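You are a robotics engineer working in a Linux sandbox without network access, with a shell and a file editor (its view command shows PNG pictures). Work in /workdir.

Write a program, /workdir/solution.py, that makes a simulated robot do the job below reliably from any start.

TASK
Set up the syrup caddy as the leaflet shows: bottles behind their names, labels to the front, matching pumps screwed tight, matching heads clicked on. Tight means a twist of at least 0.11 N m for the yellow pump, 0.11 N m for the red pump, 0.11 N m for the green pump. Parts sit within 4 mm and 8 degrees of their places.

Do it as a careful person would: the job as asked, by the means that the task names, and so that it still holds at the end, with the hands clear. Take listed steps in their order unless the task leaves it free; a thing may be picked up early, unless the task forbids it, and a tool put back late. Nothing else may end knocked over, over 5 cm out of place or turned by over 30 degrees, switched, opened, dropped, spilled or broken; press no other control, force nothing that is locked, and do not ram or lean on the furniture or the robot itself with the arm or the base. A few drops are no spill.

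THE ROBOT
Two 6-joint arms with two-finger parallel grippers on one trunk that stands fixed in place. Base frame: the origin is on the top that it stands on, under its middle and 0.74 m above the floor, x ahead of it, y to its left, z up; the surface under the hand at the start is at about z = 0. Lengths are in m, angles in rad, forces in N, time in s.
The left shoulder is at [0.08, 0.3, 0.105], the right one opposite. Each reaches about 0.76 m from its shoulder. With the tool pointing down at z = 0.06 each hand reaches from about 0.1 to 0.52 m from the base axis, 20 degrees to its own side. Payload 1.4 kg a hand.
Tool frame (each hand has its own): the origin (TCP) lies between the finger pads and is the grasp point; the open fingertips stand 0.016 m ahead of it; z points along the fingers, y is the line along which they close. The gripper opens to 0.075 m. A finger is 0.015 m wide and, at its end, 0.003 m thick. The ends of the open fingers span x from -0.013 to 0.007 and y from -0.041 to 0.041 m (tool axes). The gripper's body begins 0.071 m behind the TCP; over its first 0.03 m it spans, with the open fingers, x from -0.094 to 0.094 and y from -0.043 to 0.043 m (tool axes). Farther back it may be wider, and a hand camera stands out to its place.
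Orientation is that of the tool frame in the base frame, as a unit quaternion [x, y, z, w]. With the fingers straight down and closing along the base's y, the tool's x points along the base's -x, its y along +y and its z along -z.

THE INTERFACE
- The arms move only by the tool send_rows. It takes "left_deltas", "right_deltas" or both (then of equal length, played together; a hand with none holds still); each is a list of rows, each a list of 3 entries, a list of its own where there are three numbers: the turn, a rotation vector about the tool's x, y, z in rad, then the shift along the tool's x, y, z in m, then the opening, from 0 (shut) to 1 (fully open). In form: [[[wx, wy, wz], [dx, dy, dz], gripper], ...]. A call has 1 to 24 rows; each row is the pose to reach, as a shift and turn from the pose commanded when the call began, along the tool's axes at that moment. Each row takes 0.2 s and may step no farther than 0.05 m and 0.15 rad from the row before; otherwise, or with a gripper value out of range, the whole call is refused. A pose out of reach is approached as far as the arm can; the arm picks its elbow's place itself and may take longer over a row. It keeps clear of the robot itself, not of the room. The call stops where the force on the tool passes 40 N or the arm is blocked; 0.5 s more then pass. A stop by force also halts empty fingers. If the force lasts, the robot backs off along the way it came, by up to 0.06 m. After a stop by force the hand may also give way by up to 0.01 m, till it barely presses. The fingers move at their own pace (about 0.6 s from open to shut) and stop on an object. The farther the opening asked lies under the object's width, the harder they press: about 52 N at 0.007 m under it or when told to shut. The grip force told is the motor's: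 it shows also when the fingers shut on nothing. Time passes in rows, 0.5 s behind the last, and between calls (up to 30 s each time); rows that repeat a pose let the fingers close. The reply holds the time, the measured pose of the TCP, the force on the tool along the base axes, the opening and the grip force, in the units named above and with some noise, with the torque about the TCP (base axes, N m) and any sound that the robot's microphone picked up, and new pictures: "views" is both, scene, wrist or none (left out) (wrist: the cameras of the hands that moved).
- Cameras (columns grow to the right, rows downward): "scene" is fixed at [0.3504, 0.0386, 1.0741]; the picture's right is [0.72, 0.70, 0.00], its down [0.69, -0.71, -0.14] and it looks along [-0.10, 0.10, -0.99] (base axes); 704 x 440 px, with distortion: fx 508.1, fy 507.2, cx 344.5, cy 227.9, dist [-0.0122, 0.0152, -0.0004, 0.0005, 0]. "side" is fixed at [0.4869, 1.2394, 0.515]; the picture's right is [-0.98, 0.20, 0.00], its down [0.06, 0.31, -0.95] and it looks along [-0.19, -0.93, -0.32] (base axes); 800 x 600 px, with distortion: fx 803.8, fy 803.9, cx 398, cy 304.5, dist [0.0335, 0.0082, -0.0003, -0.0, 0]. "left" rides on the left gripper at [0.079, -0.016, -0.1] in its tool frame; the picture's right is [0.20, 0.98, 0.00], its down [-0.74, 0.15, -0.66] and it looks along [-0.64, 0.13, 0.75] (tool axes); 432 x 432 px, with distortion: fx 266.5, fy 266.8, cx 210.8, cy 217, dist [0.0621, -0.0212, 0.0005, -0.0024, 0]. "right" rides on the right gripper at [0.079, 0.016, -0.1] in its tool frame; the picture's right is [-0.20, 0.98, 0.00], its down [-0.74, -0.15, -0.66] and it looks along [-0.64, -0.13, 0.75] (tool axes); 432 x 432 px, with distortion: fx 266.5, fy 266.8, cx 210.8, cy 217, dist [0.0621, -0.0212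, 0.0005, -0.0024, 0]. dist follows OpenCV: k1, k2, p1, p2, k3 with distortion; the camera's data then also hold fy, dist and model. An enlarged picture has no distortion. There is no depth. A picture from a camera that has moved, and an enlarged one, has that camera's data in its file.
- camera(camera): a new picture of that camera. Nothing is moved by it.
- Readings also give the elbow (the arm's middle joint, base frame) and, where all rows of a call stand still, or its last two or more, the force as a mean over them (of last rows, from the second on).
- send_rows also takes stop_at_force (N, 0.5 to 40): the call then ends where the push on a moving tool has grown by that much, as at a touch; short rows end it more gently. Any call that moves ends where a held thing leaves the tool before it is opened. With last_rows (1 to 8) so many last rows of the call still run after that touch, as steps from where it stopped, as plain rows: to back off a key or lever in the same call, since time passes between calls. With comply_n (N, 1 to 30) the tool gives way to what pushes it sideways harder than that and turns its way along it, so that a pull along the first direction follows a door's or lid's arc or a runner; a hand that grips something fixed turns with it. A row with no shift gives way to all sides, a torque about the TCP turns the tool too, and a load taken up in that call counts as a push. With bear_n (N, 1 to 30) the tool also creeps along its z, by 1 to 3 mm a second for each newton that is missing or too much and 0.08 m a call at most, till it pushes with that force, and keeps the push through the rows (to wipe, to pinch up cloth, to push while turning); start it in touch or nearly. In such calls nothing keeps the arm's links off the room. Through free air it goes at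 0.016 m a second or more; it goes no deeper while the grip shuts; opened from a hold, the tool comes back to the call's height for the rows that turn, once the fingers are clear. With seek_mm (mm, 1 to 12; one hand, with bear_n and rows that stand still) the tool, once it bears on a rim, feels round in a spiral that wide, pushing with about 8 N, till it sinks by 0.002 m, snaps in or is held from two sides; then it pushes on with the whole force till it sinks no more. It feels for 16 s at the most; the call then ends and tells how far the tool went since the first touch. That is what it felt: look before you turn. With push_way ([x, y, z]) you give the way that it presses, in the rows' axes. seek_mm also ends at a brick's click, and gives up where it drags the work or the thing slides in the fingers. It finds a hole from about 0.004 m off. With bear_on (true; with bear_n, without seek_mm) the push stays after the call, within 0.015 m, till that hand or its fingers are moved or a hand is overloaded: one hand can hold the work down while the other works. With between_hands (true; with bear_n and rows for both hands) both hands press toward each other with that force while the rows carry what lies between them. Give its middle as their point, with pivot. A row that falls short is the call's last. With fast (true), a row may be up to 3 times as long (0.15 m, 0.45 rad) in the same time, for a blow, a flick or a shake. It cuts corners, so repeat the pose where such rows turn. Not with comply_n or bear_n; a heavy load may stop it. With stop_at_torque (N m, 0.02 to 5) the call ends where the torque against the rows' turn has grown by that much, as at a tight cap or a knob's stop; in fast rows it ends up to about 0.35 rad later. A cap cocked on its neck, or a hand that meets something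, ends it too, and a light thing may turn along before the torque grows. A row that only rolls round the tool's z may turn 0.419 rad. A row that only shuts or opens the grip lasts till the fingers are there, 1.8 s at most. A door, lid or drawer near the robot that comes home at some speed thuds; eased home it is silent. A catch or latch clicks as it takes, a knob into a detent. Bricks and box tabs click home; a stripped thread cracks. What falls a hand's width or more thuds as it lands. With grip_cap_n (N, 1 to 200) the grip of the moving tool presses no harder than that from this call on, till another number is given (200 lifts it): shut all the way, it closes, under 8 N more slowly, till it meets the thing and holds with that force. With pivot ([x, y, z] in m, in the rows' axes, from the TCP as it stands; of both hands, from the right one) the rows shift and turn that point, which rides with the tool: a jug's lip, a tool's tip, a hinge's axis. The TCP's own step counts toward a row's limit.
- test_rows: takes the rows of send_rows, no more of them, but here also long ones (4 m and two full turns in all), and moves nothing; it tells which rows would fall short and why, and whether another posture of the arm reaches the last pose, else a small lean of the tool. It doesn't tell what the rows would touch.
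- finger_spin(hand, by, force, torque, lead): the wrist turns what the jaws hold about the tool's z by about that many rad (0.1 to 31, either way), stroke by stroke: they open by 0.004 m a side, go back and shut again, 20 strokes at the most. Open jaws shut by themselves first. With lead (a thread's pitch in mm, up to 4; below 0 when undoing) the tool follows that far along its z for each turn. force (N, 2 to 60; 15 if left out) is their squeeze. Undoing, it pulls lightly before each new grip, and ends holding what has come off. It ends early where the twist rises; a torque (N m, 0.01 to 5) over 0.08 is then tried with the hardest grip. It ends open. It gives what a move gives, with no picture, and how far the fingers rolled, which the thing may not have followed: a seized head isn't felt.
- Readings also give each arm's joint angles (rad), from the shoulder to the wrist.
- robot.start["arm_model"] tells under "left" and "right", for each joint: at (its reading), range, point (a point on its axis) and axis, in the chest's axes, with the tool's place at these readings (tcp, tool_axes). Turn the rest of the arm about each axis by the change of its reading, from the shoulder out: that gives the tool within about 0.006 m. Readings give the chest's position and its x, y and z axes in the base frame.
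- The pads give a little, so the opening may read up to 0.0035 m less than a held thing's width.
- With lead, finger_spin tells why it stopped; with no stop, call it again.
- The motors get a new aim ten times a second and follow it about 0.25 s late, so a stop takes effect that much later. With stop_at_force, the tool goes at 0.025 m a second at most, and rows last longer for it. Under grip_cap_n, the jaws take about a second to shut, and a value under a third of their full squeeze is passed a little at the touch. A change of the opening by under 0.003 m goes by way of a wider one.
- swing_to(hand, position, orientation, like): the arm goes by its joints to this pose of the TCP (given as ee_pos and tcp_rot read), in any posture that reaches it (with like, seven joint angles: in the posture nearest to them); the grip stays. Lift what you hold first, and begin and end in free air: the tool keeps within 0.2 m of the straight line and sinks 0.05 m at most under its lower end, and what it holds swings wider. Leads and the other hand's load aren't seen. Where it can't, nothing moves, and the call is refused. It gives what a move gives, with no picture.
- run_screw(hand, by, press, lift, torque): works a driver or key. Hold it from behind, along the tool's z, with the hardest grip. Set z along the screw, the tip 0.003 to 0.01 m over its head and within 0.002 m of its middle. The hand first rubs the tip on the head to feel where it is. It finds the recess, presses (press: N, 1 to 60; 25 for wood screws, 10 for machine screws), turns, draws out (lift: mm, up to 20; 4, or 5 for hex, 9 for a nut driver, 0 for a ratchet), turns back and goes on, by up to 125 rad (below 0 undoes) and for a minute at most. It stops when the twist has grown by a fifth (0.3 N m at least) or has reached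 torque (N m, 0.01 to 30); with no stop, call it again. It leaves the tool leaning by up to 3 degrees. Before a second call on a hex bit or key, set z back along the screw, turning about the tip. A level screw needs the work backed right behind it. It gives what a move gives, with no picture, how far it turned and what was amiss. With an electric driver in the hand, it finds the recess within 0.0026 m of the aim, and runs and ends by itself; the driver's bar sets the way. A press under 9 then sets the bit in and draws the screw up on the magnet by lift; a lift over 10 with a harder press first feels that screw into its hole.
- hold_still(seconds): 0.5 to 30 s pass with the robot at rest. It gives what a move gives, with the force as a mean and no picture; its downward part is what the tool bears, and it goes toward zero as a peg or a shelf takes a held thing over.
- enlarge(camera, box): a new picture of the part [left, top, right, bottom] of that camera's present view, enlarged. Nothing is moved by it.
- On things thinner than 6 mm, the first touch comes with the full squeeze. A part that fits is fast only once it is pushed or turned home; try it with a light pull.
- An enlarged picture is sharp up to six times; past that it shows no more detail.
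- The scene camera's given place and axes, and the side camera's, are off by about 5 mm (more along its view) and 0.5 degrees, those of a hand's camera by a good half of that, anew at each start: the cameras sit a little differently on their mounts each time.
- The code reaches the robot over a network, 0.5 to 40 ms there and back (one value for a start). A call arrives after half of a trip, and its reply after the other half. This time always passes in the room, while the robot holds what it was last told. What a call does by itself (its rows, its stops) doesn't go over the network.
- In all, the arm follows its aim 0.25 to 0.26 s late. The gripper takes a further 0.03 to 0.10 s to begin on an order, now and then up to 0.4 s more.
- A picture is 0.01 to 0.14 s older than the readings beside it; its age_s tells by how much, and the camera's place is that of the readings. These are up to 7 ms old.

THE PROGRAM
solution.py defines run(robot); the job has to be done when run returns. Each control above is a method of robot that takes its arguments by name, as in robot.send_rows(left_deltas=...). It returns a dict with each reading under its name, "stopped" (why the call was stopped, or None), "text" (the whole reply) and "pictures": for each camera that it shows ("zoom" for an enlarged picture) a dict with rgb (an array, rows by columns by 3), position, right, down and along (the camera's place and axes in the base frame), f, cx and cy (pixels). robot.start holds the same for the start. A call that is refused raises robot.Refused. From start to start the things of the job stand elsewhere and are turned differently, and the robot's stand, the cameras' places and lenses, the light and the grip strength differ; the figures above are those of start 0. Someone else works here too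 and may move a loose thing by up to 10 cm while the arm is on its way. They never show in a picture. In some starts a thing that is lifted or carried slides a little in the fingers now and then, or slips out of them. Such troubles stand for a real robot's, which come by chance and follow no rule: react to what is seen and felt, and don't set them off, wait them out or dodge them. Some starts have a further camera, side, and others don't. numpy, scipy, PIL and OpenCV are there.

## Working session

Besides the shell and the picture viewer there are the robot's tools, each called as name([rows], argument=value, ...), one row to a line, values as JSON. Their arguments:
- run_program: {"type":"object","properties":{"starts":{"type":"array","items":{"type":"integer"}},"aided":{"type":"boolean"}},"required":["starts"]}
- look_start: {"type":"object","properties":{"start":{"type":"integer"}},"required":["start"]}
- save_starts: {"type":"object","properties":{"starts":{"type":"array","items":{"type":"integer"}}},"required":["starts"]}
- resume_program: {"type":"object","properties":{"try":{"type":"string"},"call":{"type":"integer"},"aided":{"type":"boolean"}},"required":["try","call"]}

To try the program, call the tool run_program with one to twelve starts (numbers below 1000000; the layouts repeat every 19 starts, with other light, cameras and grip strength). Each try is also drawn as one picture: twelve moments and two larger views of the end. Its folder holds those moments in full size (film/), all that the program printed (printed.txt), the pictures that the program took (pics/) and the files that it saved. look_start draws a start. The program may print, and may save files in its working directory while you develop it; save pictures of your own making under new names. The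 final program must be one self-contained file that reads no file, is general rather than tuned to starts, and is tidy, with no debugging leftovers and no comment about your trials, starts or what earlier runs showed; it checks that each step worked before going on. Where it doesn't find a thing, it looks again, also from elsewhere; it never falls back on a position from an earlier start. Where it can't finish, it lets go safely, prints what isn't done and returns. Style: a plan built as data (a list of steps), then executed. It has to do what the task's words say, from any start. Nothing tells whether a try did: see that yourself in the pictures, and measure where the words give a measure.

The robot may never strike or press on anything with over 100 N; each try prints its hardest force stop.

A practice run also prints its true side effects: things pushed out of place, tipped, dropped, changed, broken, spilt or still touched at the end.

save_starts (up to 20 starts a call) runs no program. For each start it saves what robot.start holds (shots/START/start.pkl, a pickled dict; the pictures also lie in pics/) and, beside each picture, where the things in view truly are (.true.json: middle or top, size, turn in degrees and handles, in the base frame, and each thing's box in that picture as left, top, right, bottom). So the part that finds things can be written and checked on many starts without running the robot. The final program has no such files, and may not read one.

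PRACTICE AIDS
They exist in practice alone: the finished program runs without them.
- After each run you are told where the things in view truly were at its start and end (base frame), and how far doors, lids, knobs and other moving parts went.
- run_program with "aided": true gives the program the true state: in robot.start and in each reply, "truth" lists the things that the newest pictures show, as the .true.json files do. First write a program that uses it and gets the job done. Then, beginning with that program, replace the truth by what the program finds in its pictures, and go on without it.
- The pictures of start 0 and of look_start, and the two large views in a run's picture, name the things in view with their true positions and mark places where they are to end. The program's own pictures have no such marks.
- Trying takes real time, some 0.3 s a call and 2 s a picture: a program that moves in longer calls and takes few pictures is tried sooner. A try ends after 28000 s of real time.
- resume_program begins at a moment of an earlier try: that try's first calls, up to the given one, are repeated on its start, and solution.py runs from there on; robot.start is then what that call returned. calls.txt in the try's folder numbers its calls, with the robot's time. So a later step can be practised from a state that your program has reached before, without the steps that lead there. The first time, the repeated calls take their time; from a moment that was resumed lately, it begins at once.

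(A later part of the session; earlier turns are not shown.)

View /workdir/dev/m.png

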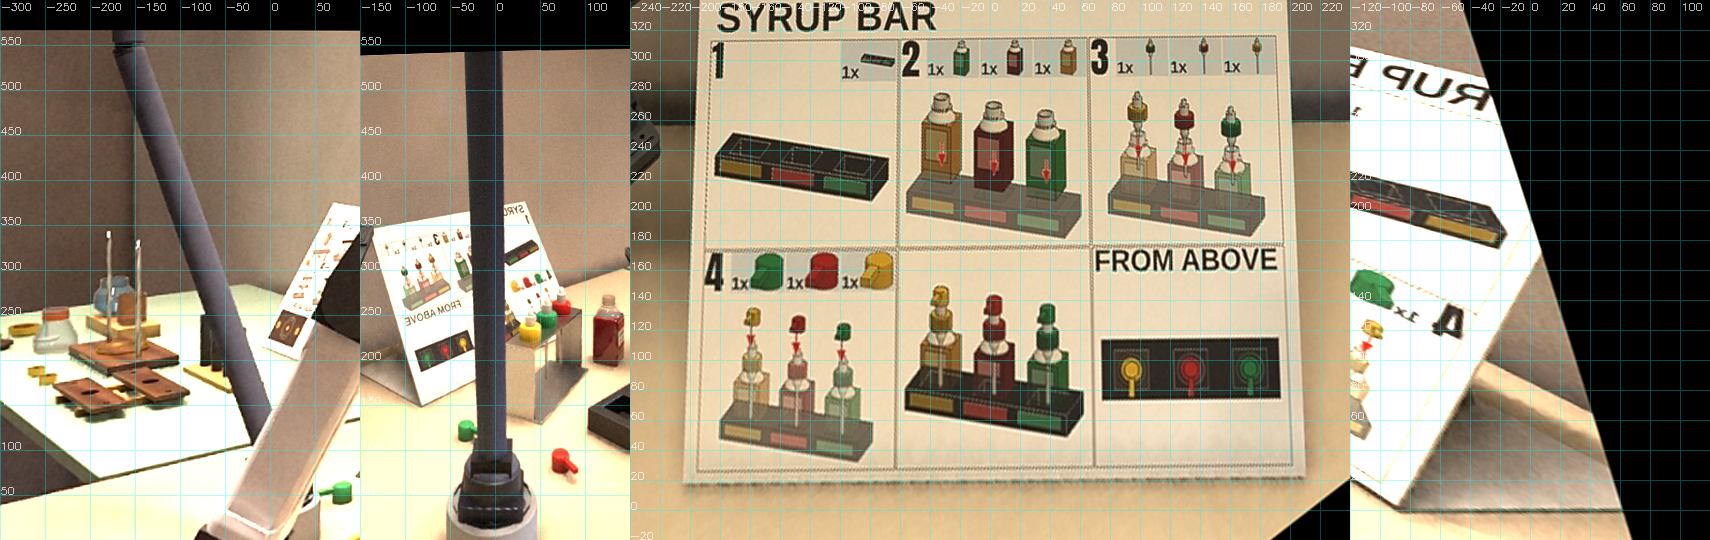

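```bash
cd /workdir; ls -la . dev dev/src runs; wc -l dev/src/*.py dev/*.py; cat dev/src/00_head.py dev/src/10_geom.py dev/src/20_shapes.py
```

```text
.:
total 52
drwxr-xr-x  7 agent agent  4096 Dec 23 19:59 .
drwxr-xr-x 22 root  root   4096 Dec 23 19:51 ..
drwxr-xr-x  3 agent agent  4096 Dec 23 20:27 dev
drwxr-xr-x  2 agent agent  4096 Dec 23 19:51 pics
drwxr-xr-x 10 agent agent  4096 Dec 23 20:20 runs
drwxr-xr-x 41 agent agent  4096 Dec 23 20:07 shots
-rw-r--r--  1 agent agent 20750 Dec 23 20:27 solution.py
drwxr-xr-x  3 agent agent  4096 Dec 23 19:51 start0

dev:
total 17304
drwxr-xr-x 3 agent agent    4096 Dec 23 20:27 .
drwxr-xr-x 7 agent agent    4096 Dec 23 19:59 ..
-rw-r--r-- 1 agent agent     353 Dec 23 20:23 build.py
-rw-r--r-- 1 agent agent    1116 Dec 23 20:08 e1.py
-rw-r--r-- 1 agent agent    1186 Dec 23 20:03 k0.py
-rw-r--r-- 1 agent agent    2252 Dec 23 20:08 kin.py
-rw-r--r-- 1 agent agent   20750 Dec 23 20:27 lib.py
-rw-r--r-- 1 agent agent     907 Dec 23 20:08 log.py
-rw-r--r-- 1 agent agent 1279101 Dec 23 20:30 m.png
-rw-r--r-- 1 agent agent     804 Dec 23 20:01 mont.py
-rw-r--r-- 1 agent agent   79344 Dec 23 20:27 o.pkl
-rw-r--r-- 1 agent agent    1444 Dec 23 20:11 rect.py
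-rw-r--r-- 1 agent agent 2584765 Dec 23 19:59 sc0.png
-rw-r--r-- 1 agent agent 2636247 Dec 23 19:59 sc1.png
-rw-r--r-- 1 agent agent 2660574 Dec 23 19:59 sc2.png
-rw-r--r-- 1 agent agent  488424 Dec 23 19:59 sc3.png
-rw-r--r-- 1 agent agent 2625833 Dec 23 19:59 sd0.png
-rw-r--r-- 1 agent agent 2433175 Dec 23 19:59 sd1.png
-rw-r--r-- 1 agent agent 2793162 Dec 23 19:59 sd2.png
drwxr-xr-x 2 agent agent    4096 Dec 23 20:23 src
-rw-r--r-- 1 agent agent    1166 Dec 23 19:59 sum.py
-rw-r--r-- 1 agent agent     585 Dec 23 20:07 sum2.py
-rw-r--r-- 1 agent agent    1628 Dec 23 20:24 t.py
-rw-r--r-- 1 agent agent     974 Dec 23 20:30 t2.py
-rw-r--r-- 1 agent agent    2534 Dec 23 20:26 t3.py
-rw-r--r-- 1 agent agent    2436 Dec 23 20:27 t4.py
-rw-r--r-- 1 agent agent    2386 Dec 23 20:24 util.py
-rw-r--r-- 1 agent agent    2345 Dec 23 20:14 vis0.py
-rw-r--r-- 1 agent agent    1565 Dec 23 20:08 x1.py
-rw-r--r-- 1 agent agent     962 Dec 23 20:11 x2.py
-rw-r--r-- 1 agent agent    2217 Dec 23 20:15 x3.py
-rw-r--r-- 1 agent agent     687 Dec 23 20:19 x4.py

dev/src:
total 40
drwxr-xr-x 2 agent agent 4096 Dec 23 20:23 .
drwxr-xr-x 3 agent agent 4096 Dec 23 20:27 ..
-rw-r--r-- 1 agent agent  148 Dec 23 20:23 00_head.py
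-rw-r--r-- 1 agent agent 2092 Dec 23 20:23 10_geom.py
-rw-r--r-- 1 agent agent 8669 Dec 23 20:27 20_shapes.py
-rw-r--r-- 1 agent agent 9841 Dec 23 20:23 30_vision.py

runs:
total 40
drwxr-xr-x 10 agent agent 4096 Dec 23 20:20 .
drwxr-xr-x  7 agent agent 4096 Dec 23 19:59 ..
drwxr-xr-x  4 agent agent 4096 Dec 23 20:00 002_start1
drwxr-xr-x  3 agent agent 4096 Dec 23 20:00 003_start1
drwxr-xr-x  4 agent agent 4096 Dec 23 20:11 005_start0
drwxr-xr-x  4 agent agent 4096 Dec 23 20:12 006_start15
drwxr-xr-x  4 agent agent 4096 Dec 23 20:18 007_start0
drwxr-xr-x  4 agent agent 4096 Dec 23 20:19 007_start1
drwxr-xr-x  4 agent agent 4096 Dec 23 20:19 007_start8
drwxr-xr-x  4 agent agent 4096 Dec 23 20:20 008_start12
    6 dev/src/00_head.py
   75 dev/src/10_geom.py
  184 dev/src/20_shapes.py
  173 dev/src/30_vision.py
    8 dev/build.py
   18 dev/e1.py
   24 dev/k0.py
   40 dev/kin.py
  438 dev/lib.py
   20 dev/log.py
   17 dev/mont.py
   24 dev/rect.py
   22 dev/sum.py
   11 dev/sum2.py
   23 dev/t.py
   16 dev/t2.py
   33 dev/t3.py
   28 dev/t4.py
   39 dev/util.py
   41 dev/vis0.py
   30 dev/x1.py
   18 dev/x2.py
   40 dev/x3.py
   14 dev/x4.py
 1342 total
import cv2
import numpy as np
from numpy.linalg import inv, norm
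from scipy.spatial import ConvexHull
from scipy.spatial.transform import Rotation


# ---------------------------------------------------------------- poses

DEG = np.pi / 180
MM = 0.001
UP = np.array([0.0, 0.0, 1.0])


def rot(axis, angle):
    """Rotation matrices about a coordinate axis (0, 1 or 2)."""
    angle = np.asarray(angle, float)
    i, j = (axis + 1) % 3, (axis + 2) % 3
    R = np.zeros(angle.shape + (3, 3))
    R[..., axis, axis] = 1
    R[..., i, i] = R[..., j, j] = np.cos(angle)
    R[..., j, i] = np.sin(angle)
    R[..., i, j] = -np.sin(angle)
    return R


def pose(R=np.eye(3), p=(0, 0, 0)):
    T = np.zeros(np.broadcast_shapes(np.shape(R)[:-2], np.shape(p)[:-1]) + (4, 4))
    T[..., :3, :3], T[..., :3, 3], T[..., 3, 3] = R, p, 1
    return T


def shift(*xyz):
    return pose(p=np.ravel(xyz))


def upright(p, yaw):
    return pose(rot(2, yaw), p)


def yaw_of(T):
    return np.arctan2(T[1, 0] - T[0, 1], T[0, 0] + T[1, 1])


def lean_of(T):
    return np.arccos(np.clip(T[2, 2], -1, 1))


def wrap(angle, period=2 * np.pi):
    return (angle + period / 2) % period - period / 2


def unit(v):
    return v / np.maximum(norm(v, axis=-1, keepdims=True), 1e-12)


def place(T, points):
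    """Points carried by one pose or by a stack of poses."""
    return points @ np.swapaxes(T[..., :3, :3], -1, -2) + T[..., None, :3, 3]


def nudge(T, twist):
    """T shifted by twist[:3] and turned about its own origin by twist[3:], in outer axes."""
    return pose(Rotation.from_rotvec(twist[..., 3:]).as_matrix() @ T[:3, :3], T[:3, 3] + twist[..., :3])


def twist(A, B):
    """The nudge that takes A to B."""
    return np.r_[B[:3, 3] - A[:3, 3], Rotation.from_matrix(B[:3, :3] @ A[:3, :3].T).as_rotvec()]


def between(A, B, step=0.02, turn=0.1):
    """Evenly spaced poses after A, up to B."""
    way = twist(A, B)
    count = int(max(norm(way[:3]) / step, norm(way[3:]) / turn)) + 1
    return nudge(A, np.arange(1, count + 1)[:, None] / count * way)


def spread(xy, z, lean, yaw):
    """Covariance of a nudge, from deviations in mm and degrees."""
    return np.diag(np.r_[np.array([xy, xy, z]) * MM, np.array([lean, lean, yaw]) * DEG] ** 2)


# ---------------------------------------------------------------- shapes of the things

PAINTS = ('yellow', 'red', 'green', 'dark', 'any')
COLOURS = PAINTS[:3]
OWN = 'own'


class Solid:
    """The convex hull of some points (mm), swollen by a radius. Without a paint it only hides and blocks."""

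    def __init__(self, points, paint=None, radius=0.0, trust=1.0, foot=None):
        points = np.asarray(points, float) * MM
        hull = ConvexHull(points)
        self.points = points[hull.vertices]
        self.planes = np.unique(hull.equations.round(6), axis=0) - [0, 0, 0, radius * MM]
        self.paint, self.radius, self.trust = paint, radius * MM, trust
        self.foot = -np.inf if foot is None else foot * MM
        self.middle = self.points.mean(0)
        self.reach = norm(self.points - self.middle, axis=1).max() + self.radius

    def rim(self, eye):
        """Starts and ends of the pieces of the silhouette from that eye."""
        ahead = unit(self.middle - eye)
        across = unit(np.cross(ahead, [0.31, 0.57, 0.76]))
        rays = self.points - eye
        flat = rays @ np.c_[across, np.cross(ahead, across)] / np.maximum(rays @ ahead, 1e-3)[:, None]
        order = cv2.convexHull((flat * 1000).astype(np.float32), returnPoints=False).ravel()
        return self.points[order], self.points[np.roll(order, -1)]

    def hides(self, eye, points, margin):
        """Whether the sight line from the eye to each point passes through this solid."""
        height = self.planes[:, :3] @ eye + self.planes[:, 3] - margin
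        slope = (points - eye) @ self.planes[:, :3].T
        cut = -height / np.where(abs(slope) < 1e-12, 1e-12, slope)
        enter = np.where(slope < 0, cut, 0).max(1)
        leave = np.where(slope >= 0, cut, 1).min(1)
        return (enter < leave) & (enter < 1)


def block(x, y, z, paint=None, radius=0.0, **more):
    corners = [(a, b, c) for a in (x[0] + radius, x[1] - radius) for b in (y[0] + radius, y[1] - radius)
               for c in (z[0] + radius, z[1] - radius)]
    return Solid(corners, paint, radius, **more)


def lathe(profile, paint=None, radius=0.0, sides=32, **more):
    """A round solid from (radius, height) pairs."""
    turn = np.arange(sides) * 2 * np.pi / sides
    rings = [np.c_[r * np.cos(turn), r * np.sin(turn), np.full(sides, z)] for r, z in profile]
    return Solid(np.vstack(rings), paint, radius, **more)


class Frame:
    """A closed line (mm) on a face, anticlockwise as seen from outside: a label, a plate or a pocket's rim."""

    def __init__(self, corners, paint, trust=1.0, least=0.15):
        self.points = np.asarray(corners, float) * MM
        self.middle = self.points.mean(0)
        self.facing = unit(np.cross(self.points[1] - self.points[0], self.points[2] - self.points[1]))
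        self.paint, self.trust, self.least, self.radius, self.foot = paint, trust, least, 0.0, -np.inf

    def rim(self, eye):
        seen = len(self.points) if unit(eye - self.middle) @ self.facing > self.least else 0
        return self.points[:seen], np.roll(self.points, -1, 0)[:seen]


def plate(x, y, z, paint, **more):
    return Frame([(x[0], y, z[0]), (x[1], y, z[0]), (x[1], y, z[1]), (x[0], y, z[1])], paint, **more)


def patch(x, y, z, paint, **more):
    return Frame([(x[0], y[0], z), (x[1], y[0], z), (x[1], y[1], z), (x[0], y[1], z)], paint, **more)


def ring(r, z, paint, **more):
    turn = np.arange(32) * np.pi / 16
    return Frame(np.c_[r * np.cos(turn), r * np.sin(turn), np.full(32, z)], paint, **more)


# Every thing has z up and its front (names, label, spout) toward -y.
SLOT_PITCH = 0.09
SLOT_FLOOR = 0.006
CADDY_HEIGHT = 0.036
BOTTLE_HEIGHT = 0.124
COLLAR_HEIGHT = 0.020
TUBE_LENGTH = 0.092
STEM_TOP = 0.046
HEAD_HEIGHT = 0.021
STAND_HEIGHT = 0.112
STAND_PITCH = 0.062

SHAPES = {
    'caddy': [block((-135, 135), (-40, 40), (0, 36), 'dark', 1.5, foot=5)]
    + [patch((x - 27.2, x + 27.2), (-27.2, 27.2), 35.8, 'any', trust=0.3) for x in (-90, 0, 90)]
    + [plate((x - 36, x + 36), -40.3, (9.6, 32), 'any', trust=0.5, least=0.25) for x in (-90, 0, 90)],
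    'bottle': [block((-24.6, 24.6), (-24.6, 24.6), (0.3, 90), OWN, 6.0, trust=0.5),
               lathe([(22, 90), (14, 106)]), lathe([(13, 106), (13, 124)], 'any', trust=0.3),
               ring(16.5, 109.7, 'any', trust=0.5), ring(13, 124, 'any', trust=0.5), ring(10.5, 124, 'any', trust=0.5),
               Frame([(-21, -24.7, 85), (21, -24.7, 85), (24.7, -21, 85), (24.7, 21, 85), (21, 24.7, 85),
                      (-21, 24.7, 85), (-24.7, 21, 85), (-24.7, -21, 85)], OWN, trust=0.5, least=0.85)],
    'pump': [lathe([(17.3, 0), (17.3, 18.5), (15.8, 20)], OWN),
             lathe([(8.5, 20), (8.5, 35.5)], 'any', trust=0.5),
             lathe([(4.5, 35.5), (4.5, 44), (3, 46)], 'any', trust=0.5),
             lathe([(8.5, 0), (8.5, -12), (2.75, -24)]),
             lathe([(2.75, -24), (2.75, -89), (1.8, -92)], 'any', sides=16)],
    'head': [lathe([(11.9, 0), (11.9, 19), (10.3, 20.8)], OWN),
             block((-3.8, 3.8), (-35.9, -8), (12.3, 19.2), OWN, 1.5)],
    'stand': [block((-100, 100), (-25, 25), (109, 112), 'any'), block((-100, 100), (-40, 40), (0, 3), 'any'),
              block((-100, -97), (-25, 25), (3, 109), 'any'), block((97, 100), (-25, 25), (3, 109), 'any')],
}


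class Thing:
    """A thing of some kind and colour, at a pose."""

    def __init__(self, kind, colour=None, at=None, parts=None):
        self.kind, self.colour, self.at = kind, colour, at
        self.parts = SHAPES[kind] if parts is None else parts
        self.name = f'{colour} {kind}' if colour else kind

    def moved(self, at):
        return Thing(self.kind, self.colour, at, self.parts)

    def solids(self):
        return [part for part in self.parts if isinstance(part, Solid)]

    def outline(self, eye, step, others=()):
        """Points on the edges seen from the eye, their outward normals, paints and trusts."""
        local = place(inv(self.at), eye[None])[0]
        found = []
        for part in self.parts:
            if part.paint is None:
                continue
            starts, ends = part.rim(local)
            if not len(starts):
                continue
            lengths = norm(ends - starts, axis=1)
            passed = np.cumsum(lengths)
            count = int(np.clip(passed[-1] / step, 12, 240))
            along = (np.arange(count) + 0.5) * passed[-1] / count
            k = np.searchsorted(passed, along)
            tangents = unit(ends - starts)[k]
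            points = ends[k] - tangents * (passed[k] - along)[:, None]
            normals = unit(np.cross(tangents, points - local))
            normals *= np.sign(((points - part.middle) * normals).sum(1))[:, None]
            points = points + part.radius * normals
            seen = points[:, 2] > part.foot
            for solid in self.solids():
                if solid is not part and solid.paint is not None:
                    seen &= ~solid.hides(local, points + 0.0012 * unit(local - points), 0.0)
            paint = PAINTS.index(self.colour if part.paint == OWN else part.paint)
            found.append(np.c_[points, normals, np.tile([paint, part.trust, self.parts.index(part)], (count, 1))][seen])
        rows = np.vstack(found)
        points, normals = place(self.at, rows[:, :3]), rows[:, 3:6] @ self.at[:3, :3].T
        seen = ~hidden(eye, points, others)
        return points[seen], normals[seen], rows[seen, 6].astype(int), rows[seen, 7], rows[seen, 8].astype(int)


def gripper(at, opening):
    """The fingers and their rails as the hand's camera sees them."""
    half = opening / MM / 2
    parts = [block((-94, 10), (-70, 70), (-85, -55))]
    for side in (-1, 1):
        def slices(*rows):
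            return [(x, side * (half + y), z) for back, front, thick, z in rows for x in (back, front) for y in (0, thick)]
        parts += [Solid(slices((-8, 6, 2.5, 16), (-24, 6.5, 6, -4)), 'dark'),
                  Solid(slices((-24, 6.5, 6, -4), (-70, 9, 26, -55)), 'dark', trust=0.001)]
    return Thing('gripper', None, at, parts)


def hidden(eye, points, things, margin=0.001):
    """Whether any of the things stands between the eye and each point."""
    covered = np.zeros(len(points), bool)
    rays = unit(points - eye)
    for thing in things:
        back = inv(thing.at)
        local_eye, local_points = place(back, eye[None])[0], place(back, points)
        for solid in thing.solids():
            near = norm(np.cross(rays, place(thing.at, solid.middle[None])[0] - eye), axis=1) < solid.reach + margin
            if near.any():
                covered[near] |= solid.hides(local_eye, local_points[near], margin)
    return covered
```

```bash
cd /workdir; cat dev/src/30_vision.py dev/kin.py dev/log.py dev/e1.py dev/build.py dev/util.py
```

```text
# ---------------------------------------------------------------- fitting outlines to pictures

# How each paint shows in the logarithms of red, green and blue.
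PAINT_AXES = np.array([[0.4, 0.6, -1.0], [1.0, -0.8, -0.2], [-1.0, 1.0, 0.0], [-0.2, -0.2, -0.2], [0.33, 0.33, 0.33]],
                      np.float32)
ANY = PAINTS.index('any')


def logs(rgb):
    return np.log(rgb + np.float32(14))


class View:
    """A picture without distortion, and the pose that its camera reports."""

    def __init__(self, picture):
        self.f, self.centre = picture['f'], np.array([picture['cx'], picture['cy']])
        self.rgb = picture['rgb']
        self.size = np.array(self.rgb.shape[1::-1])
        if picture.get('dist') is not None:
            lens = np.array([[self.f, 0, picture['cx']], [0, self.f, picture['cy']], [0, 0, 1]])
            given = lens.copy()
            given[1, 1] = picture.get('fy', self.f)
            maps = cv2.initUndistortRectifyMap(given, np.array(picture['dist'], float), None, lens,
                                               tuple(self.size), cv2.CV_32FC1)
            self.rgb = cv2.remap(self.rgb, *maps, cv2.INTER_CUBIC, borderMode=cv2.BORDER_REPLICATE)
        self.smooth = cv2.GaussianBlur(self.rgb.astype(np.float32), (0, 0), 0.8)
        axes = np.array([picture['right'], picture['down'], picture['along']]).T
        self.told = pose(Rotation.from_matrix(axes).as_matrix(), picture['position'])
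        self.slopes = {}

    def pixels(self, camera, points):
        local = (points - camera[:3, 3]) @ camera[:3, :3]
        return local[..., :2] / np.maximum(local[..., 2:], 1e-3) * self.f + self.centre

    def inside(self, pixels, border=2):
        return ((pixels >= border) & (pixels < self.size - 1 - border)).all(-1)

    def sample(self, pixels):
        pixels = pixels.astype(np.float32)
        return cv2.remap(self.smooth, pixels[..., 0], pixels[..., 1], cv2.INTER_LINEAR,
                         borderMode=cv2.BORDER_REPLICATE)

    def edges(self, pixels, normals, paints, reach):
        """Offsets along each normal, and how much each offset looks like a step off that paint."""
        offsets = np.arange(-np.ceil(reach) - 2.5, np.ceil(reach) + 2.6, 0.5)
        line = pixels[:, None] + offsets[:, None] * normals[:, None]
        side = 1.5 * normals[:, None, ::-1] * [1, -1]
        colours = (self.sample(line - side) + self.sample(line) + self.sample(line + side)) / 3
        tone = np.einsum('nsc,nc->ns', logs(colours), PAINT_AXES[paints])
        fitting = np.where(paints[:, None] == ANY, 1, np.clip((tone[:, :-8] - tone[:, 8:]) / 0.15, 0, 1))
        steep = norm(colours[:, 5:-3] - colours[:, 3:-5], axis=-1)
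        before, here, after = steep[:, :-2], steep[:, 1:-1], steep[:, 2:]
        peak = (here > before) & (here >= after)
        exact = offsets[5:-5] + 0.25 * (before - after) / np.minimum(before - 2 * here + after, -1e-6)
        return np.where(peak, exact, 0), peak * fitting[:, 1:-1] * here ** 2 / (here ** 2 + 7.0 ** 2), here

    def agreement(self, pixels, normals, paints, blur):
        """How well the picture shows an edge of that paint and direction at each of these pixels (0 to 1)."""
        if blur not in self.slopes:
            tones = cv2.GaussianBlur(logs(self.smooth), (0, 0), blur) @ PAINT_AXES.T
            self.slopes[blur] = np.stack(np.gradient(tones, axis=(1, 0)), -1) * np.float32(2.5 * np.hypot(blur, 1.2))
        spots = np.clip(np.rint(pixels), 0, self.size - 1).astype(int)
        slope = self.slopes[blur][spots[..., 1], spots[..., 0], paints]
        fall = -(slope * normals).sum(-1)
        fall = np.where(paints == ANY, abs(fall), fall)
        steep = norm(slope, axis=-1) + 1e-6
        return np.clip(fall / steep, 0, 1) ** 4 * steep / (steep + 0.12) * self.inside(pixels)


def image_normals(camera, normals):
    return unit((normals @ camera[:3, :3])[..., :2])


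class Fit:
    """The poses of a camera and of things that put the things' outlines on the edges in its views.

    doubt and each thing's entry in loose are the covariances of the poses given; reach is how far off,
    in rad, an edge may be at first. support tells for each thing the share and number of edge points met.
    """

    def __init__(self, views, camera, doubt, loose, others=(), reach=0.02):
        self.camera, self.things = camera, [thing.moved(thing.at) for thing in loose]
        first = [camera] + [thing.at for thing in loose]
        prior = np.zeros((6 * len(first),) * 2)
        for i, covariance in enumerate([doubt, *loose.values()]):
            prior[6 * i:6 * i + 6, 6 * i:6 * i + 6] = inv(covariance + 1e-14 * np.eye(6))
        finest = 2.0 / max(view.f for view in views)
        self.covariance, self.support = inv(prior), {thing.name: (0.0, 0) for thing in loose}
        for span in np.geomspace(max(reach, 2 * finest), 1.5 * finest, 4):
            if not self.gather(views, others, span):
                break
            now = [self.camera] + [thing.at for thing in self.things]
            step = self.solve(prior, np.concatenate([twist(a, b) for a, b in zip(first, now)]))
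            self.camera = nudge(self.camera, step[:6])
            for i, thing in enumerate(self.things, 1):
                thing.at = nudge(thing.at, step[6 * i:6 * i + 6])
        self.at = {thing.name: thing.at for thing in self.things}

    def gather(self, views, others, span):
        """Edge candidates around every outline point, and how the poses move those points."""
        eye, self.batches = self.camera[:3, 3], []
        sharpest = sorted(views, key=lambda view: -view.f)
        for i, thing in enumerate(self.things, 1):
            gap = max(5 * norm(thing.at[:3, 3] - eye) / sharpest[0].f, 0.0012)
            blockers = [other for other in self.things if other is not thing] + list(others)
            points, normals, paints, trusts, parts = thing.outline(eye, gap, blockers)
            left = np.ones(len(points), bool)
            for view in sharpest:
                pixels = view.pixels(self.camera, points)
                use = left & view.inside(pixels, 4)
                left &= ~use
                if not use.any():
                    continue
                P, N = points[use], normals[use]
                depth = (P - eye) @ self.camera[:3, 2]
                scale = view.f / depth / norm((N @ self.camera[:3, :3])[:, :2], axis=1)
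                J = np.zeros((len(P), 6 * len(self.things) + 6))
                J[:, :6] = -np.c_[N, np.cross(P - eye, N)]
                J[:, 6 * i:6 * i + 6] = np.c_[N, np.cross(P - thing.at[:3, 3], N)]
                noise = np.hypot(0.45, 0.00012 * scale)
                reach = np.maximum(span * view.f, 3 * noise)
                found = view.edges(pixels[use], image_normals(self.camera, N), paints[use], reach.max())
                self.batches.append(dict(name=thing.name, J=J * scale[:, None], edges=found, noise=noise, reach=reach,
                                         trust=trusts[use], part=parts[use], view=view, points=P, normals=N, scale=scale))
        return bool(self.batches)

    def solve(self, prior, moved):
        """A robust least-squares step; each round picks the edge nearest to where the outline then lies."""
        step = np.zeros(len(moved))
        for tight in (0.6, 0.45, 0.35, 0.28, 0.22):
            A, b = prior.copy(), -prior @ moved
            for batch in self.batches:
                offsets, likeness, steep = batch['edges']
                width = np.maximum(tight * batch['reach'], 1.5 * batch['noise'])
                miss = offsets - (batch['J'] @ step)[:, None]
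                merit = likeness * steep ** 0.5 / (1 + (miss / width[:, None]) ** 2)
                pick = np.arange(len(miss)), merit.argmax(1)
                batch['miss'], batch['like'] = miss[pick], likeness[pick]
                weight = batch['trust'] * batch['like'] / (1 + (miss[pick] / width) ** 2) ** 2 / batch['noise'] ** 2 / 6
                A += (batch['J'].T * weight) @ batch['J']
                b += (batch['J'].T * weight) @ offsets[pick]
            step = np.linalg.solve(A, b)
        self.covariance = inv(A)
        for thing in self.things:
            mine = [batch for batch in self.batches if batch['name'] == thing.name]
            met = sum((b['trust'] * ((b['like'] > 0.35) & (abs(b['miss']) < 3 * b['noise']))).sum() for b in mine)
            total = sum(b['trust'].sum() for b in mine)
            self.support[thing.name] = (met / max(total, 1e-9), total)
        return step


def aim_camera(view, camera, things, others, reach, roll):
    """The camera turned, within reach and roll (rad), so that the things' outlines agree best with the view."""
    eye = camera[:3, 3]
    rows = [thing.outline(eye, 8 * norm(thing.at[:3, 3] - eye) / view.f,
                          [other for other in things if other is not thing] + list(others)) for thing in things]
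    points, normals, paints, trusts = (np.concatenate([row[k] for row in rows]) for k in range(4))
    use = view.inside(view.pixels(camera, points), -0.5 * reach * view.f)
    if not use.any():
        return camera
    use &= np.cumsum(use) % (use.sum() // 350 + 1) == 0
    blur = max(1.5, round(reach * view.f / 12))
    steps = np.arange(-reach, reach * 1.01, 1.5 * blur / view.f)
    rolls = np.linspace(-roll, roll, 2 * int(roll * 120 / blur) + 1) if roll * 120 >= blur else [0.0]
    turns = np.stack(np.meshgrid(steps, steps, rolls), -1).reshape(-1, 3)
    turns = Rotation.from_rotvec(turns).as_matrix()
    local = ((points[use] - eye) @ camera[:3, :3]) @ turns
    pixels = local[..., :2] / np.maximum(local[..., 2:], 1e-3) * view.f + view.centre
    score = view.agreement(pixels, image_normals(camera, normals[use]), paints[use], blur) @ trusts[use]
    return camera @ pose(turns[score.argmax()])
import numpy as np
from scipy.spatial.transform import Rotation
DOWN=np.diag([-1.,1.,-1.])
BASE={'left':np.array([0.06,0.3,0.105]),'right':np.array([0.06,-0.3,0.105])}
LO=np.array([-2.58,-1.535,0.035,-1.535,-1.535,-2.059]);HI=np.array([2.58,2.059,3.054,1.5359,1.535,2.059])
def rot(axis,a):
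    a=np.asarray(a,float);c,s=np.cos(a),np.sin(a);R=np.zeros(a.shape+(3,3));i,j=(axis+1)%3,(axis+2)%3
    R[...,axis,axis]=1;R[...,i,i]=c;R[...,j,j]=c;R[...,i,j]=-s;R[...,j,i]=s
    return R
def pose(R,p):
    R=np.asarray(R);T=np.zeros(np.broadcast_shapes(R.shape[:-2],np.shape(p)[:-1])+(4,4));T[...,:3,:3]=R;T[...,:3,3]=p;T[...,3,3]=1;return T
def frames(hand,q):
    q=np.asarray(q,float)
    F=[pose(rot(2,q[...,0]),BASE[hand])]
    for ax,a,off in((1,q[...,1],(0.02,0,0)),(1,q[...,2]-np.pi/2,(0,0,0.264)),(1,q[...,3]-np.pi/2,(0.245,0,0.06)),(0,q[...,4],(0,0,-0.074)),(2,q[...,5],(0,0,0))):
        F.append(F[-1]@pose(rot(ax,a),np.array(off)))
    F.append(F[-1]@pose(DOWN,np.array([-0.044,0,-0.1663])))
    return F
def fk(hand,q): return frames(hand,q)[-1]
def ik(hand,T):
    R=T[...,:3,:3];W=T[...,:3,3]-R@np.array([0.044,0,0.1663])-BASE[hand]
    yaw=np.arctan2(W[...,1],W[...,0])
    M=rot(2,-yaw)@R@DOWN
    r5=np.arcsin(np.clip(-M[...,1,2],-1,1));phi=np.arctan2(M[...,0,2],M[...,2,2]);r6=np.arctan2(M[...,1,0],M[...,1,1])
    x=np.hypot(W[...,0],W[...,1])-0.02+0.074*np.sin(phi);z=W[...,2]+0.074*np.cos(phi)
    l1,l2=0.264,np.hypot(0.245,0.06)
    with np.errstate(invalid='ignore'):
        e=np.arccos((x*x+z*z-l1*l1-l2*l2)/(2*l1*l2))
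    q2=np.arctan2(x,z)-np.arctan2(l2*np.sin(e),l1+l2*np.cos(e))
    q3=e+np.arctan2(0.06,0.245)
    return np.stack([yaw,q2,q3,phi+np.pi-q2-q3,r5,r6],-1)
def slack(q): return np.nan_to_num(np.minimum(q-LO,HI-q).min(-1),nan=-9)
def joints(hand,r):
    a=r[hand+'_joint angles'];s=1 if hand=='left' else -1
    return np.array([-s*a[0],a[1],a[3],a[4],s*(a[5]-np.pi/2),s*a[6]])
def read(hand,r): return pose(Rotation.from_quat(r[hand+'_tcp_rot']).as_matrix(),np.array(r[hand+'_ee_pos']))
def tool(p,yaw,tilt=0.):
    return pose(rot(2,yaw)@rot(1,-np.asarray(tilt))@DOWN,np.asarray(p,float))
def diff(A,B):
    return np.r_[(B[:3,3]-A[:3,3])*1000,np.degrees(Rotation.from_matrix(B[:3,:3]@A[:3,:3].T).as_rotvec())]
import pickle,numpy as np
np.set_printoptions(precision=2,suppress=True,linewidth=170)
class Log:
    def __init__(s,robot): s.r=robot;s.L=[('start',{},s.strip(robot.start))];s.Refused=robot.Refused;s.start=robot.start;s.n=0;s.tag=None
    def strip(s,r):
        import cv2
        r=dict(r)
        r['pictures']={c:{k:(cv2.imencode('.png',v)[1].tobytes() if k=='rgb' else v) for k,v in p.items()} for c,p in r.get('pictures',{}).items()}
        return r
    def __getattr__(s,n):
        def f(**k):
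            r=getattr(s.r,n)(**k);s.L.append((n,dict(k,tag=s.tag),s.strip(r)));return r
        return f
    def save(s): pickle.dump(s.L,open('log.pkl','wb'))
def load(run):
    import cv2,glob
    L=pickle.load(open(glob.glob(f'/workdir/runs/{run}*/log.pkl')[0],'rb'))
    for n,k,r in L:
        for p in r['pictures'].values(): p['rgb']=cv2.imdecode(np.frombuffer(p['rgb'],np.uint8),1)
    return L
class Arm:
    def __init__(s,R,hand): s.R=R;s.h=hand;s.cmd=read(hand,R.start);s.g=1.;s.r=R.start
    def rows(s,Ts,**k):
        out=[]
        for T in Ts:
            D=np.linalg.inv(s.cmd)@T
            out.append([Rotation.from_matrix(D[:3,:3]).as_rotvec().tolist(),D[:3,3].tolist(),s.g])
        s.r=s.R.send_rows(**{s.h+'_deltas':out},**k);s.cmd=Ts[-1]
        return s.r
    def line(s,T,step=0.03,hold=1,**k):
        d=diff(s.cmd,T);n=int(max(np.linalg.norm(d[:3])/1000/step,np.radians(np.linalg.norm(d[3:]))/0.12))+1
        Ts=[pose(Rotation.from_rotvec(np.radians(d[3:])*i/n).as_matrix()@s.cmd[:3,:3],s.cmd[:3,3]+d[:3]/1000*i/n) for i in range(1,n+1)]+[T]*hold
        for i in range(0,len(Ts),24): s.rows(Ts[i:i+24],**(k if i+24>=len(Ts) else {}))
        return s.r
    def swing(s,T):
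        s.r=s.R.swing_to(hand=s.h,position=T[:3,3].tolist(),orientation=Rotation.from_matrix(T[:3,:3]).as_quat().tolist());s.cmd=T;return s.r
    def rep(s,t=''):
        print(t,'t',s.r['t'],'err',diff(s.cmd,read(s.h,s.r)),'dq',np.degrees(joints(s.h,s.r)-ik(s.h,s.cmd)),'F',s.r[s.h+'_force'],s.r['stopped'] or '')
import glob,sys
def source(upto='99'):
    return ''.join(open(f).read() for f in sorted(glob.glob('/workdir/dev/src/*.py')) if f.split('/')[-1][:2]<=upto)
if __name__=='__main__':
    s=source()
    open('/workdir/dev/lib.py','w').write(s)
    for f in sys.argv[1:]: s+='\n'+open('/workdir/dev/'+f).read()
    open('/workdir/solution.py','w').write(s)
from lib import *
from log import load
from mont import mont
def truth_things(tr):
    out={}
    for t in tr:
        n=t['name'];c=np.array(t['centre'],float);y=t['yaw']*DEG
        col=[v for k,v in dict(vanilla='yellow',cherry='red',mint='green',yellow='yellow',red='red',green='green').items() if k in n]
        col=col[0] if col else None
        if 'leaflet' in n: continue
        kind=n.split()[-1]
        T=upright(c,y)@shift({'caddy':(0,0,-.018),'bottle':(0,0,-.062),'pump':(0,0,.023),'head':(0,.012,-.011),'stand':(0,0,-.056)}[kind])
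        th=Thing(kind,col,T);out[th.name]=th
    return out
def draw(fit,view,k=2):
    im=cv2.resize(view.rgb[:,:,::-1],None,fx=k,fy=k,interpolation=cv2.INTER_CUBIC)
    for b in fit.batches:
        if b['view'] is not view: continue
        u=view.pixels(fit.camera,b['points']);ok=(b['like']>0.35)&(abs(b['miss'])<3*b['noise'])
        for p,o in zip(u,ok): cv2.circle(im,tuple(((p+.5)*k-.5).round().astype(int)),1,(255,255,0) if o else (255,0,255),-1)
    return im
def sh(t): return np.r_[t[:3]*1000,t[3:]/DEG].round(1)
from kin import read,joints,fk,ik,tool,frames
def partres(f,acc):
    for b in f.batches:
        th=[t for t in f.things if t.name==b['name']][0]
        N=b['normals']@th.at[:3,:3];P=place(inv(th.at),b['points'])
        for i in range(len(N)): acc.setdefault((th.kind,b['part'][i]),[]).append([*N[i],*P[i],b['miss'][i]/b['scale'][i]*1000,b['like'][i],b['scale'][i]/1000])
def report(acc):
    for k in sorted(acc):
        a=np.array(acc[k]);N=a[:,:3];r=a[:,6];ok=(a[:,7]>0.35)&(abs(r)<1.5)
        B=np.c_[abs(N[:,0]),abs(N[:,1]),np.hypot(N[:,0],N[:,1]),np.maximum(N[:,2],0),np.maximum(-N[:,2],0),N[:,2],np.ones(len(N))]
        part=SHAPES[k[0]][k[1]] if k[0] in SHAPES else None
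        rd=part is not None and len(part.points)>=16
        cols=[2,5] if isinstance(part,Frame) and rd else [0,1,5] if isinstance(part,Frame) else [2,3,4] if rd else [0,1,3,4,6]
        B=B[:,cols];x=np.zeros(len(cols))
        for it in range(20):
            w=ok/(1+((r-B@x)/0.25)**2);x=np.linalg.solve((B.T*w)@B+0.5*np.eye(len(x)),(B.T*w)@r)
        print(k[0],k[1],len(a),'ok%.2f med %.2f mad %.2f->%.2f'%(ok.mean(),np.median(r[ok]) if ok.any() else 0,np.median(abs(r[ok])) if ok.any() else 0,np.median(abs(r-B@x)[ok]) if ok.any() else 0),{['x','y','r','top','bot','z','c'][c]:round(float(v),2) for c,v in zip(cols,x)})
```

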